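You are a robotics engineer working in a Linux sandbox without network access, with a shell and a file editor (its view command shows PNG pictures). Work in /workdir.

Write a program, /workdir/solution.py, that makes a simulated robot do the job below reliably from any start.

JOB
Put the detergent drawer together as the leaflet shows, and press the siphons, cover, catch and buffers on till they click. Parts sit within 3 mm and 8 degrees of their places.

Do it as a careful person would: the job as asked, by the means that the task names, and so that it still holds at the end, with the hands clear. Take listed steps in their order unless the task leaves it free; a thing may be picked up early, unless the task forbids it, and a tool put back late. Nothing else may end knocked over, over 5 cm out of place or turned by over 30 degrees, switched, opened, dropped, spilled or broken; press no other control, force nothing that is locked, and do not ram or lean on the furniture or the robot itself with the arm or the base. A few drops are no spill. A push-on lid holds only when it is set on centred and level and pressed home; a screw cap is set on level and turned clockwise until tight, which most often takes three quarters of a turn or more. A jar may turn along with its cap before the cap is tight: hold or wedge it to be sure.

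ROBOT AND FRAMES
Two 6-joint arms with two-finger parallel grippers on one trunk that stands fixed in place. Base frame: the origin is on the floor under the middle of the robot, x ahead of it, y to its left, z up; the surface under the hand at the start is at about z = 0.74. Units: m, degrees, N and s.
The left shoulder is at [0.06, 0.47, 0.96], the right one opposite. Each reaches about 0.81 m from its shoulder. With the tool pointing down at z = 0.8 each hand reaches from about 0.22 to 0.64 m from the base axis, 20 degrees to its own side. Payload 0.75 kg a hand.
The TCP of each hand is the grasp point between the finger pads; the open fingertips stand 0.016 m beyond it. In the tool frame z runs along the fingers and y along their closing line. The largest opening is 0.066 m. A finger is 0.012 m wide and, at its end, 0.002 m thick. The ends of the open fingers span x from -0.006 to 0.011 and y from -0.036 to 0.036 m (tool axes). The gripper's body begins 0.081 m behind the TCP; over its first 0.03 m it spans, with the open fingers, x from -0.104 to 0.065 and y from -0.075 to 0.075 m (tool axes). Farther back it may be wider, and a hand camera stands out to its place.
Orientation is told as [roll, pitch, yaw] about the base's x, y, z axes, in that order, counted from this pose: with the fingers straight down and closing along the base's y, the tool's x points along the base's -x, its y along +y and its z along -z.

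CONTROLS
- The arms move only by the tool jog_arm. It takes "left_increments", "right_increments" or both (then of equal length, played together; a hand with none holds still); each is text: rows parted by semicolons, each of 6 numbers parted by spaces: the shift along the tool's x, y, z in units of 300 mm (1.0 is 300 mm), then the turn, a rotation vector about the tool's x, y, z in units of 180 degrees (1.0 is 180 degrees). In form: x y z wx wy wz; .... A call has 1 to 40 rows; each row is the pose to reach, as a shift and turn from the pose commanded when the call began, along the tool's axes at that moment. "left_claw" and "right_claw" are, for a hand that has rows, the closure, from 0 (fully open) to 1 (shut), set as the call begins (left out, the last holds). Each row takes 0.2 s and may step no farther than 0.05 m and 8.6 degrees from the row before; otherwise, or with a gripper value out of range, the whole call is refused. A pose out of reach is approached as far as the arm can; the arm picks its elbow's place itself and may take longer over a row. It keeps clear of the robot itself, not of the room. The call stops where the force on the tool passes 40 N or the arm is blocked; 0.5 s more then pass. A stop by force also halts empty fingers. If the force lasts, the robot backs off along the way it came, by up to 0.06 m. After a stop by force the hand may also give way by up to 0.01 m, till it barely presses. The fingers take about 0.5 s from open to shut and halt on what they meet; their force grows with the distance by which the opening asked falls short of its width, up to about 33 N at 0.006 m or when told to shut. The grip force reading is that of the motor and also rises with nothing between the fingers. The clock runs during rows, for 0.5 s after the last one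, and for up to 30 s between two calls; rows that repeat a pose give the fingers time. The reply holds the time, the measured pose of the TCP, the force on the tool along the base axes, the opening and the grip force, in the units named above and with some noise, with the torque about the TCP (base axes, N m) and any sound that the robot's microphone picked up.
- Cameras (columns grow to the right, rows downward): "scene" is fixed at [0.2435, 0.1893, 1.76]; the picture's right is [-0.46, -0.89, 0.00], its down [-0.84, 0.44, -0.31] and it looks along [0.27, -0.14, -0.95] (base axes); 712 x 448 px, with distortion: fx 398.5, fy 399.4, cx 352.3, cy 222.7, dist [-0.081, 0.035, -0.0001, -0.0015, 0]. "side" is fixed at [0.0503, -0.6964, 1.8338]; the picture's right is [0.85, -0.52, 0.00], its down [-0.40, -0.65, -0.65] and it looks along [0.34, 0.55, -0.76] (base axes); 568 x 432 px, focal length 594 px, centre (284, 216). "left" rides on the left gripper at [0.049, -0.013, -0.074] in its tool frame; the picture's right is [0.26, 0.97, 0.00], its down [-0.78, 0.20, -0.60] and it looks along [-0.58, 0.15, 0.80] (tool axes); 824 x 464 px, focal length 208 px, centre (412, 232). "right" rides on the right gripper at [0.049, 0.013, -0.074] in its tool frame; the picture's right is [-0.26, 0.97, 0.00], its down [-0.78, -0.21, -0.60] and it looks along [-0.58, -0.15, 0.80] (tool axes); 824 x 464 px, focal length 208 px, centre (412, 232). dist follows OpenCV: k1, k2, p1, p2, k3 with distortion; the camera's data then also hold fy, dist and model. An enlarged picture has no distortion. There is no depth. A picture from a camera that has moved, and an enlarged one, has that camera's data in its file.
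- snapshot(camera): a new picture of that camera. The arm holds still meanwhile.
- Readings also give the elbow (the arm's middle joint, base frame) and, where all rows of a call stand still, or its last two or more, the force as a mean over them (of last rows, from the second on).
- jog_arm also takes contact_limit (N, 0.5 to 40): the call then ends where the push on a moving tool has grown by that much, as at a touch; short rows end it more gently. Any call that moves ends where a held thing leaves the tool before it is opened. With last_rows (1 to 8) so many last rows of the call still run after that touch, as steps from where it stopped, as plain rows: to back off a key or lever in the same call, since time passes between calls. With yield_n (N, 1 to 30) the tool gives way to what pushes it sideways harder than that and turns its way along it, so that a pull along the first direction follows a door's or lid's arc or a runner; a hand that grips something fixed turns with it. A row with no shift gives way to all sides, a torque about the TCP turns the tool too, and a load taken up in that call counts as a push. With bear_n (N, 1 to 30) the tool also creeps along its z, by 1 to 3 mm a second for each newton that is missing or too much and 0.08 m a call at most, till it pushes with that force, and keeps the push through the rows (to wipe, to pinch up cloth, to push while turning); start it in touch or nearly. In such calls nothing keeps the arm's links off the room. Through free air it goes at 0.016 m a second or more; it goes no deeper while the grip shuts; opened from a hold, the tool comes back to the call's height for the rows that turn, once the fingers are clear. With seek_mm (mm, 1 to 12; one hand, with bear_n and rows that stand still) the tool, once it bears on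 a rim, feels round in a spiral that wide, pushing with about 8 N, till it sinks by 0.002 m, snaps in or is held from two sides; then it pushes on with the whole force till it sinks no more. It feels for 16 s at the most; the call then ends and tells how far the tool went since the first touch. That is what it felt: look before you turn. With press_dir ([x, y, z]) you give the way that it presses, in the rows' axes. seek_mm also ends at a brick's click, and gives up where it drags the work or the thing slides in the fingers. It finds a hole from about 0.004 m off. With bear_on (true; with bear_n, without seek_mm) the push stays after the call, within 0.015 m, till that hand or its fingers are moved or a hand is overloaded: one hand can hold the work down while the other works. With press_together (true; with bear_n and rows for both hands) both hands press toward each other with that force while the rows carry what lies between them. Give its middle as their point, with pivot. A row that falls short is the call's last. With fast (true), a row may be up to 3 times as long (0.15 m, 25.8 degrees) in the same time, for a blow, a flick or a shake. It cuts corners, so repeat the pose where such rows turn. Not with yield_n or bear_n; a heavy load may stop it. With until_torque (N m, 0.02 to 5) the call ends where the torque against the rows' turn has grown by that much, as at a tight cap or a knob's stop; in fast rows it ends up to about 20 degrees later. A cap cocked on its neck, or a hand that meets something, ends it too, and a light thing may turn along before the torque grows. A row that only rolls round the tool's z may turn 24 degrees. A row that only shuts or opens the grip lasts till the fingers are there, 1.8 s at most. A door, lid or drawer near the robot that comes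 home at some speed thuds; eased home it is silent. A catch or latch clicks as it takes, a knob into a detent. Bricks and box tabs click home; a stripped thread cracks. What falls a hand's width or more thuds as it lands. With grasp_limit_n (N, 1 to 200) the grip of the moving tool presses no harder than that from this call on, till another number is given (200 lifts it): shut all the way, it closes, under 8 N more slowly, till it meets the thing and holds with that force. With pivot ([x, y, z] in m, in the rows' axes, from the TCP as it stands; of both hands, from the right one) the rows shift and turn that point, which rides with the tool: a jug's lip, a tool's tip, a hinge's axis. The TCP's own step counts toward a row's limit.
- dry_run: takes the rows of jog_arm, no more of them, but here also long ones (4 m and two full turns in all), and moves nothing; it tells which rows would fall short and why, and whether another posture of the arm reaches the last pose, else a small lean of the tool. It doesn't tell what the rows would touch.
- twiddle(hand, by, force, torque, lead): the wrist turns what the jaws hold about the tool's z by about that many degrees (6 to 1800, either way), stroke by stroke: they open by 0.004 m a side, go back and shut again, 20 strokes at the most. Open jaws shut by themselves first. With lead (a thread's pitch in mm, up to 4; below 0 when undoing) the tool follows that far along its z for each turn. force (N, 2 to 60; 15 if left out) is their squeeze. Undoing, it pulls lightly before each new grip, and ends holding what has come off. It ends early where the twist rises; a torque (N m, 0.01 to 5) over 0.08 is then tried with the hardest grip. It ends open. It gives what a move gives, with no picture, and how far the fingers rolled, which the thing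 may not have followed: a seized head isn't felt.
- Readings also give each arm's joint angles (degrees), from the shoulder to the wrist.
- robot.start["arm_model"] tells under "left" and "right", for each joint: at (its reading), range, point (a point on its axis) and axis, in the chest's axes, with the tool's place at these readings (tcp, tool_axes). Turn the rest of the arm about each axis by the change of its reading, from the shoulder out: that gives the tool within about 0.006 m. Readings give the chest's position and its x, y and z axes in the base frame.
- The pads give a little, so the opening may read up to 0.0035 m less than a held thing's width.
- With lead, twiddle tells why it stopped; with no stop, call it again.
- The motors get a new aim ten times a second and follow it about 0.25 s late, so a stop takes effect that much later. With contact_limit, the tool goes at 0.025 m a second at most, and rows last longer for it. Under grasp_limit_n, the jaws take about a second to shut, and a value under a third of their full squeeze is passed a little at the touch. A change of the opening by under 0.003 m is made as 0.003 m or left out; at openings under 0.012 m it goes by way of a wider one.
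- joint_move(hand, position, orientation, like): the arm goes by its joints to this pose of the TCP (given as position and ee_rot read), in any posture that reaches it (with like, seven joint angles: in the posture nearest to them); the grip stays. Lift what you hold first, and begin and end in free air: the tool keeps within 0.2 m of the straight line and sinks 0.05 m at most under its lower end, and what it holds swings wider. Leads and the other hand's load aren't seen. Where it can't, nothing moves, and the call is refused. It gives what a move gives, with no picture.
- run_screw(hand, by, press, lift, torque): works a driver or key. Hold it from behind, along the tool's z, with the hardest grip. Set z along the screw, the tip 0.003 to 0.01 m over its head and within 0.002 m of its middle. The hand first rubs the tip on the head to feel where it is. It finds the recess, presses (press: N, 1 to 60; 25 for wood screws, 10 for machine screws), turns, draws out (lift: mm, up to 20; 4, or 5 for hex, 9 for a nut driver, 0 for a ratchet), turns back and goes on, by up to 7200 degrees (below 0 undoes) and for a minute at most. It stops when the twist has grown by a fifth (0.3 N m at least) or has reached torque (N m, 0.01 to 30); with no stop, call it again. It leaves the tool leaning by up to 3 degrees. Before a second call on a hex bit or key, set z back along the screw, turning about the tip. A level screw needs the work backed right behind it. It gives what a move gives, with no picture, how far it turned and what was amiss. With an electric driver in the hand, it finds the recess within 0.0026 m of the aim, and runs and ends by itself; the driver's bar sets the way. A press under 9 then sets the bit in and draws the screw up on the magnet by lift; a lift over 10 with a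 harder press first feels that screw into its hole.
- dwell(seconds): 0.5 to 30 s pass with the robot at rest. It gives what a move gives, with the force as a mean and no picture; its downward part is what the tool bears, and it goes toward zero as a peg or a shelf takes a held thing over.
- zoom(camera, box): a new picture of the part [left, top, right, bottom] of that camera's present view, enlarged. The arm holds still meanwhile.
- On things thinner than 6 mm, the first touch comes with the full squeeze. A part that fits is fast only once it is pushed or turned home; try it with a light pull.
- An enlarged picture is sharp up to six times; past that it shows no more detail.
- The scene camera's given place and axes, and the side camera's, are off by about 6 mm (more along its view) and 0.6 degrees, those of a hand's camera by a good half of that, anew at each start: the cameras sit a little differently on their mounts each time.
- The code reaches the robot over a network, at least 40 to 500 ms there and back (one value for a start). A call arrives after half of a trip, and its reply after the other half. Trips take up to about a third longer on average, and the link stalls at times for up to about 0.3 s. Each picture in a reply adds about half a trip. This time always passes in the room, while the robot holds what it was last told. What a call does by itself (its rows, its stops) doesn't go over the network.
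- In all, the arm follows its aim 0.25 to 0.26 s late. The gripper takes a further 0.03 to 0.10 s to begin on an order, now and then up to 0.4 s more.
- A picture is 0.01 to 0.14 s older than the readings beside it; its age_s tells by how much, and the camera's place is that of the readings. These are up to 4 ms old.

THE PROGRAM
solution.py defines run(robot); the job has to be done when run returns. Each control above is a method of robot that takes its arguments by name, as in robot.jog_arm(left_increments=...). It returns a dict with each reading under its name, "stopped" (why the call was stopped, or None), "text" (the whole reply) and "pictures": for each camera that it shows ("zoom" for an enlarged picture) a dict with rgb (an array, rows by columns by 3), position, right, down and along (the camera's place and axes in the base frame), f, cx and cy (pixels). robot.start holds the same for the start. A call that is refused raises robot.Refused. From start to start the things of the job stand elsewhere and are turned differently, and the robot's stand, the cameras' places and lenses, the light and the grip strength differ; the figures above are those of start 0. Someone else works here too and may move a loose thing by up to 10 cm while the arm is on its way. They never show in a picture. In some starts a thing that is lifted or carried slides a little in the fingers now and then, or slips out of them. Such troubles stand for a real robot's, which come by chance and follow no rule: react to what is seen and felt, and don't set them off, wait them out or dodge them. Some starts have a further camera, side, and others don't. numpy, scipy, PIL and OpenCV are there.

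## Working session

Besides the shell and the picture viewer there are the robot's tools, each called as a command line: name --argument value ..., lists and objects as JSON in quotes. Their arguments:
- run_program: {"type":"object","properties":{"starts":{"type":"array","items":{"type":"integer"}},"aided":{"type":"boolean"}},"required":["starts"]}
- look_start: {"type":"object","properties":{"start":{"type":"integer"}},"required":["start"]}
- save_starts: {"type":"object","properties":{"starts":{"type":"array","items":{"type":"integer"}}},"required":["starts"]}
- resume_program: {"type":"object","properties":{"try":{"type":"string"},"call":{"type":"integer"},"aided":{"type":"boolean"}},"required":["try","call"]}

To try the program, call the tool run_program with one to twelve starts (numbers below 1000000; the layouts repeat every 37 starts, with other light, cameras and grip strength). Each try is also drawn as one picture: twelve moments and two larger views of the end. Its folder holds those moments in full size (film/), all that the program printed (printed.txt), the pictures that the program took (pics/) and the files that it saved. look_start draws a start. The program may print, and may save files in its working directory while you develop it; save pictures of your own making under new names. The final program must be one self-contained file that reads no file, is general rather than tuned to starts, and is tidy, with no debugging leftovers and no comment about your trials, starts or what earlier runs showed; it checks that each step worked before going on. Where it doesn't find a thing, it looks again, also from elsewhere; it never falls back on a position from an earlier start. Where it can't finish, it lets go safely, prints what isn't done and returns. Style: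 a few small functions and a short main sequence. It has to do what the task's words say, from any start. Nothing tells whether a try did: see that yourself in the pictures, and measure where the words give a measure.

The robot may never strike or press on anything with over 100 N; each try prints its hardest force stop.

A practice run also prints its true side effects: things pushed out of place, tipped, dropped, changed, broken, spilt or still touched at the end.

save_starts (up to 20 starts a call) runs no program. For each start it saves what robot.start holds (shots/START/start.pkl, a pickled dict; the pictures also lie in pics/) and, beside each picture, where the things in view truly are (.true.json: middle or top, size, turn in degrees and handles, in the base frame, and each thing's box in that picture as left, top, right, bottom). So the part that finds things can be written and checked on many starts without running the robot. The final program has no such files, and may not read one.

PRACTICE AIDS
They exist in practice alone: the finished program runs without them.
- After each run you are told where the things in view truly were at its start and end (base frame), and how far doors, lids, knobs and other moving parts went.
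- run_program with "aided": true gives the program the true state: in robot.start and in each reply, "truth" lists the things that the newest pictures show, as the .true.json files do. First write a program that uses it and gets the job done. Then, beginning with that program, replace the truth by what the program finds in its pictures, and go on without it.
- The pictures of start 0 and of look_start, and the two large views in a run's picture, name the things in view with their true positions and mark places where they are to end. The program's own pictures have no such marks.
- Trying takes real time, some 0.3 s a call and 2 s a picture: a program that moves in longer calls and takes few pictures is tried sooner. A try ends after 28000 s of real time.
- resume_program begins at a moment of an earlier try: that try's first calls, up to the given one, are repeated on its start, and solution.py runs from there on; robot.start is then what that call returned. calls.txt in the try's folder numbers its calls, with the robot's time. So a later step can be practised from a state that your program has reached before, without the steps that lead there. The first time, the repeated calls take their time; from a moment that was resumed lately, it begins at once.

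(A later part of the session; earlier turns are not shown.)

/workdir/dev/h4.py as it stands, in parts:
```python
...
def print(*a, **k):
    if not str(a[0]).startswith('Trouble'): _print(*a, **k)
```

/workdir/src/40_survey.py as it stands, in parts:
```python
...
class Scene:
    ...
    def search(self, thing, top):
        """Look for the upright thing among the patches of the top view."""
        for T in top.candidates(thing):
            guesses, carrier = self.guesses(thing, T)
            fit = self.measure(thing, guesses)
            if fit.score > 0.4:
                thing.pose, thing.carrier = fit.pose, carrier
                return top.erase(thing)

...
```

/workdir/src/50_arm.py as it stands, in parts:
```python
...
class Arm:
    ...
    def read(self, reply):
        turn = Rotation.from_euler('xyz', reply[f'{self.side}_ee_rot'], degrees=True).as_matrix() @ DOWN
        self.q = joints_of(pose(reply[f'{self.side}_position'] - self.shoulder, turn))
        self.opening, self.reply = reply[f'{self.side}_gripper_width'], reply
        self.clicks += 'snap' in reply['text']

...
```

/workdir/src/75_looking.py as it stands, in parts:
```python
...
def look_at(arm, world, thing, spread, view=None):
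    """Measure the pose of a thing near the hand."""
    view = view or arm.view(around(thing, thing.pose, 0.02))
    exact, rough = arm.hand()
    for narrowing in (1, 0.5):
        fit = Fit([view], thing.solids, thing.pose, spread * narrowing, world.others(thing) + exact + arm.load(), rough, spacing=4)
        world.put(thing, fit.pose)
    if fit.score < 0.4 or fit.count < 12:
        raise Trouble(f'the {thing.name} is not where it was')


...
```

```bash
cd /workdir && cp -r src bak/src_e && python3 - <<'E'
import re
p='src/40_survey.py'; s=open(p).read()
s=s.replace("            if fit.score > 0.4:\n                thing.pose, thing.carrier = fit.pose, carrier","            if fit.score > (0.33 if thing in self.world.holders else 0.4):\n                thing.pose, thing.carrier = fit.pose, carrier")
open(p,'w').write(s)
p='src/75_looking.py'; s=open(p).read()
s=s.replace("if fit.score < 0.4 or fit.count < 12:","if fit.score < 0.35 or fit.count < 12:")
open(p,'w').write(s)
E
diff -r bak/src_e src; cat src/*.py | grep -vE '^\s*(h = [^;]*; )?(log|dump)\(|^\s*T0 = arm.tool$' > /tmp/final.py; python3 - <<'E'
import ast,re
s=open('/tmp/final.py').read(); t=ast.parse(s)
names=[]
for n in ast.walk(t):
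    if isinstance(n,(ast.FunctionDef,ast.ClassDef)): names.append(n.name)
    if isinstance(n,(ast.Import,ast.ImportFrom)): names+= [a.asname or a.name for a in n.names]
for n in t.body:
    if isinstance(n,ast.Assign):
        for x in ast.walk(n.targets[0]):
            if isinstance(x,ast.Name): names.append(x.id)
for n in ast.walk(t):
    if isinstance(n,ast.Attribute) and isinstance(n.ctx,ast.Store): names.append(n.attr)
for n in sorted(set(names)):
    if len(re.findall(r'\b'+n+r'\b',s))<2: print('unused',n)
# unused locals / args
for f in ast.walk(t):
    if isinstance(f,ast.FunctionDef):
        st={x.id for x in ast.walk(f) if isinstance(x,ast.Name) and isinstance(x.ctx,ast.Store)}|{a.arg for a in f.args.args}
        ld={x.id for x in ast.walk(f) if isinstance(x,ast.Name) and isinstance(x.ctx,ast.Load)}
        u=st-ld-{'_','self'}
        if u: print(f.name,u)
L=s.split('\n')
import collections
print(collections.Counter((len(l)>120,len(l)>130,len(l)>140) for l in L))
print([ (f.name,f.end_lineno-f.lineno+1) for f in ast.walk(t) if isinstance(f,ast.FunctionDef) and f.end_lineno-f.lineno>22])
E
grep -nE '^.{131,}$' src/*.py | grep -v 'log(' | cut -c1-220
```

```text
diff -r bak/src_e/40_survey.py src/40_survey.py
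166c166
<             if fit.score > 0.4:
---
>             if fit.score > (0.33 if thing in self.world.holders else 0.4):
diff -r bak/src_e/75_looking.py src/75_looking.py
15c15
<     if fit.score < 0.4 or fit.count < 12:
---
>     if fit.score < 0.35 or fit.count < 12:
unused on_level
unused run
Counter({(False, False, False): 1897, (True, False, False): 47, (True, True, False): 10, (True, True, True): 1})
[('travel', 26), ('likely_poses', 37), ('enter', 24), ('press', 25), ('install', 24), ('hand_over', 29)]
src/30_things.py:130:        self.drawer = Thing('drawer', drawer_shape(), [(x, -68.7, 44, 90, 2.6) for x in (-5, -25, -45, 45, -65)], base=3, patchy=14)
src/30_things.py:134:        self.leaflet = Thing('leaflet', [Solid([(x, y, z) for x, z in ((0, 0), (135, 290), (170, 0)) for y in (-210, 210)], WHITE)])
src/60_plan.py:120:    return (max(42 - elbow, elbow - 135, 0) + max(shoulder - 62, 0) + max(25 - pitch, 0)) / 6 + abs(roll) / 60 + (twist / 110) ** 2
src/75_looking.py:13:        fit = Fit([view], thing.solids, thing.pose, spread * narrowing, world.others(thing) + exact + arm.load(), rough, spacing=4)
src/77_finding.py:79:        for count, step in zip(np.geomspace(len(merits), 20, 40 + 70 * leaning).astype(int), np.geomspace(0.35, 0.02, 40 + 70 * leaning)):
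src/77_finding.py:82:            steps = RANDOM.normal(size=(count, 6)) * step * RANDOM.uniform(0.2, 1.5, (count, 1)) * [1, 1, 0.3, leaning, leaning, 1]
src/77_finding.py:161:        evidence.append(Evidence(cell.scene.view(target + reach * np.array(list(itertools.product(SIDES, SIDES, [0])))), cell, part))
src/85_handover.py:12:        stations = [c + np.linspace(-1, 1, min(int(s / 0.012) | 1, 7)) * (s / 2 - 0.004) * (s > 0.024) for c, s in zip(body.centre, sizes)]
src/85_handover.py:48:            cost = sum(map(awkwardness, joints)) + 20 * T[2, 3] if reaches(joints, -1) and abs(joints[:, 0]).max() < 80 * DEG else np.inf
src/85_handover.py:60:    turned = [(T @ grasp, width, cost) for grasp, width, cost in costed if cost < np.inf for T in alike(part, np.eye(4))[::1 if part.turns else 6]]
src/85_handover.py:87:    offer = Thing(part.name, part.solids + [Solid(apply(inv(arm.grip), s.corners) / MM, BLACK, False) for s in fingers(arm.opening)])
```

```bash
cd /workdir && grep -n "on_level" dev/*.py | head -3; python3 -c "import black" 2>&1; python3 -c "import yapf" 2>&1;  python3 -c "import autopep8" 2>&1; grep -nE '^.{121,}$' src/*.py | grep -v 'log(' | sed 's/^src\///'
```

```text
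dev/s2.py:8:    P=v.on_level(np.array(b,float),0.741); print(s,yD,'%.2f'%f.score,(P*1e3).round().tolist())
Traceback (most recent call last):
  File "<string>", line 1, in <module>
    import black
ModuleNotFoundError: No module named 'black'
Traceback (most recent call last):
  File "<string>", line 1, in <module>
    import yapf
ModuleNotFoundError: No module named 'yapf'
Traceback (most recent call last):
  File "<string>", line 1, in <module>
    import autopep8
ModuleNotFoundError: No module named 'autopep8'
00_head.py:13:from scipy.ndimage import gaussian_filter, gaussian_filter1d, label, maximum_filter, maximum_filter1d, minimum_filter, sum_labels
30_things.py:48:    section = [(middle + side * half, z) for side in SIDES for half, z in ((1.75, bottom), (1.75, top - 1.5), (0.55, top))]
30_things.py:71:        solids += [box((-115, 115), (s * 70, s * 67.4), (0, 50), WHITE), box((s * 115, s * 112.4), (-70, 70), (0, 50), WHITE),
30_things.py:130:        self.drawer = Thing('drawer', drawer_shape(), [(x, -68.7, 44, 90, 2.6) for x in (-5, -25, -45, 45, -65)], base=3, patchy=14)
30_things.py:132:        self.holders = [Thing('divider holder', holder_shape((90, 45), (-24, 24), ((-84, -66), (66, 84))), turns=2, patchy=36),
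30_things.py:134:        self.leaflet = Thing('leaflet', [Solid([(x, y, z) for x, z in ((0, 0), (135, 290), (170, 0)) for y in (-210, 210)], WHITE)])
40_survey.py:6:KINDS = {GREY: 0, WHITE: 1, STEEL: 2, DARK: 2, BLACK: 2, TEAL: 2, WOOD: 3, ORANGE: 3, YELLOW: 4, GREEN: 5, PINK: 6, BLUE: 7}
40_survey.py:67:            polygon, covered = np.rint(self.outline(apply(thing.pose, solid.corners))).astype(np.int32), np.zeros_like(self.kinds)
40_survey.py:91:                tries.append((common / (area + own - common), pose(self.place(middle(patch) + shift), rot(yaw * Z)) @ rest))
40_survey.py:122:    return View(robot.zoom(camera=camera, box=[int(v) for v in (*corner, *(corner + span))])['pictures']['zoom'], eye_pose)
40_survey.py:158:        fits = [Fit([view], thing.solids, guess, spread, self.world.supposing(thing, guess), spacing=4) for guess in guesses]
40_survey.py:204:        missing = [world.mat] * (world.mat.pose is None) + world.holders + [p for p in by_size if p.carrier is not world.drawer]
50_arm.py:42:    lean = np.arctan2(np.hypot(*wrist[:2]), wrist[2]) - np.arctan2(FOREARM * np.sin(bend), upper + FOREARM * np.cos(bend))
50_arm.py:45:    return np.array([waist, lean - crank, bend + crank, np.arctan2(M[1, 2], M[0, 2]), np.arccos(np.clip(M[2, 2], -1, 1)),
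50_arm.py:70:    SPREAD = np.r_[[0.04] * 6, 1e-6, 0.005, 0.005, 0.01, 0.01, 1e-6, [0.0007] * 3, [0.005] * 3, 0.01, 0.01, 0.003, [0.004] * 3]
50_arm.py:97:    corners = [(x, half + y, z) for xs, ys, z in (((-20, 18), (4, 24), -29), ((-31, 32), (5, 32), -51), ((-24, 24), (0, 36), -76))
50_arm.py:139:        self.read(self.robot.joint_move(hand=self.side, position=list(self.shoulder + T[:3, 3]), orientation=list(angles)))
60_plan.py:27:    return min(solid.distance(local).min() for solids, T in things for local in [apply(inv(T), points)] for solid in solids)
60_plan.py:81:            rows = np.maximum(np.linalg.norm(steps[:, :3], axis=1) / 0.036, np.linalg.norm(steps[:, 3:], axis=1) / (6.5 * DEG))
60_plan.py:84:            return arm.follow(np.array([way(t) for t in np.interp(np.cumsum(pace) / pace.sum() * done[-1], done, fine)]))
60_plan.py:120:    return (max(42 - elbow, elbow - 135, 0) + max(shoulder - 62, 0) + max(25 - pitch, 0)) / 6 + abs(roll) / 60 + (twist / 110) ** 2
60_plan.py:147:        taking, first = easiest(arm, here, alike(part, start)[:1 if part.turns else None], grasp, opening_for(width, 0.012))
70_calibrate.py:28:        travel(arm, cell.world, facing(arm, np.array([0.34, 0.12 * arm.outward, TABLE + 0.26]), np.array([0.6, 0, TABLE])))
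70_calibrate.py:39:    for swing, reach, height, *turns in ((0, 0.44, 0.2, 8, 0, 0), (-18, 0.52, 0.15, 25, 15, 20), (-3, 0.58, 0.14, 12, -20, -25),
70_calibrate.py:40:                                         (15, 0.56, 0.15, 30, 0, 10), (28, 0.5, 0.17, 10, 20, -15), (8, 0.5, 0.13, -5, -10, 30)):
70_calibrate.py:61:    mat = [Solid(apply(inv(T) @ world.mat.pose, s.corners) / MM, DARK) for s in world.mat.solids if world.mat.pose is not None]
70_calibrate.py:62:    weights = locate(view, world.drawer.solids + mat, T, shift, turn, [], [(fingers(arm.opening) + knuckles(arm.opening), tool)])
70_calibrate.py:70:        return np.concatenate([errors] + [weights @ gap(seen, model.tool(q) @ arm.mount) for q, seen, weights in sightings])
70_calibrate.py:93:    moved = np.linalg.norm(apply(world.drawer.pose, world.drawer.corners) - apply(before, world.drawer.corners), axis=1).max()
75_looking.py:13:        fit = Fit([view], thing.solids, thing.pose, spread * narrowing, world.others(thing) + exact + arm.load(), rough, spacing=4)
75_looking.py:39:    located = [locate(view, drawer.solids, drawer.pose, *freedom, world.others(drawer), veil) for freedom in ((5, 1), (2, 0.4))]
75_looking.py:71:    fit = fit_part(arm, world, part, T, [about_pinch @ spread_of((shift, 0.5, shift), (0.4, turn, 1)) for shift, turn in slides])
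75_looking.py:91:    """Measure where a part has come to rest that was just left at this seat. If it clicks, the click will tell in doubt."""
77_finding.py:28:    """Where in a view the colours of a part fit better (up to 1) or worse than those of the things known to be there."""
77_finding.py:33:        self.veil = [(world.leaflet.solids, world.leaflet.pose)] + [pair for arm in cell.arms for pair in sum(arm.hand(), [])]
77_finding.py:47:                               for darkest in (0.35, 0.7 if solid.colour.min() > 200 else 0.35)] for solid in part.solids])
77_finding.py:53:        return [self.view.rays(np.argwhere(labels == k + 1)[:, ::-1] * self.STEP) for k in np.argsort(-sums)[:3] if sums[k] > 1.5]
77_finding.py:60:        j, i = np.clip(np.rint(pixels / self.STEP).astype(int), 0, np.array(self.depth.shape[::-1]) - 1).transpose(2, 0, 1)
77_finding.py:79:        for count, step in zip(np.geomspace(len(merits), 20, 40 + 70 * leaning).astype(int), np.geomspace(0.35, 0.02, 40 + 70 * leaning)):
77_finding.py:82:            steps = RANDOM.normal(size=(count, 6)) * step * RANDOM.uniform(0.2, 1.5, (count, 1)) * [1, 1, 0.3, leaning, leaning, 1]
77_finding.py:83:            trial = centres + steps[:, :3] * np.clip(part.radius, 0.02, 0.06), Rotation.from_rotvec(steps[:, 3:]) * turns
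77_finding.py:141:    """Sets of points where the part may be: under patches of its colour that the scene camera or a hand sees, or at its seat."""
77_finding.py:145:            yield overview.eye + rays * (TABLE + RANDOM.uniform(0, 0.07, (len(rays), 1)) - overview.eye[2]) / rays[:, 2:]
77_finding.py:161:        evidence.append(Evidence(cell.scene.view(target + reach * np.array(list(itertools.product(SIDES, SIDES, [0])))), cell, part))
80_skills.py:82:    """Lay whatever the hands hold on a free spot of the table. A squat part is tipped there, so that it may come to stand."""
80_skills.py:84:        part, relief, spots = arm.held, Relief(cell.world.others(), 5 * MM), free_places(cell.world, arm.held, arm.outward)
80_skills.py:101:    lane = [([box((-150, 150), (-90, 90), (0, 50), WHITE)], shifted(goal, (drawer.pose - goal)[:3, 3] * k)) for k in (0, 0.5, 1)]
80_skills.py:231:    """Put the held part into the drawer at this seat. One that sticks well inside its guides slides home when let go."""
80_skills.py:284:    """Put the held part where its present grip gets it farthest: into the drawer, on the table or into the other hand."""
85_handover.py:12:        stations = [c + np.linspace(-1, 1, min(int(s / 0.012) | 1, 7)) * (s / 2 - 0.004) * (s > 0.024) for c, s in zip(body.centre, sizes)]
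85_handover.py:44:        T = pose(RANDOM.uniform((0.36, -0.15, 0.88), (0.56, 0.15, 0.96)), turn) @ pose(-(grasp + other_grasp)[:3, 3] / 2)
85_handover.py:48:            cost = sum(map(awkwardness, joints)) + 20 * T[2, 3] if reaches(joints, -1) and abs(joints[:, 0]).max() < 80 * DEG else np.inf
85_handover.py:58:    costed = [(grasp, width, cost + easiest(arm, relief, alike(part, seat), grasp, opening_for(width, 0.007), part.early)[0])
85_handover.py:60:    turned = [(T @ grasp, width, cost) for grasp, width, cost in costed if cost < np.inf for T in alike(part, np.eye(4))[::1 if part.turns else 6]]
85_handover.py:87:    offer = Thing(part.name, part.solids + [Solid(apply(inv(arm.grip), s.corners) / MM, BLACK, False) for s in fingers(arm.opening)])
85_handover.py:91:        fit = Fit([taker.view(around(part, offer.pose, 0.025))], offer.solids, offer.pose, spread_of([shift] * 3, [0.7] * 3),
85_handover.py:128:    relief, seating = Relief(cell.world.others(part), 0), {arm: seating_grasps(arm, cell.world, part) for arm in cell.arms}
85_handover.py:130:        plans = sorted((plan for arm in cell.arms for plan in pinch_plans(arm, part, relief, askew)), key=lambda plan: plan.cost)
```

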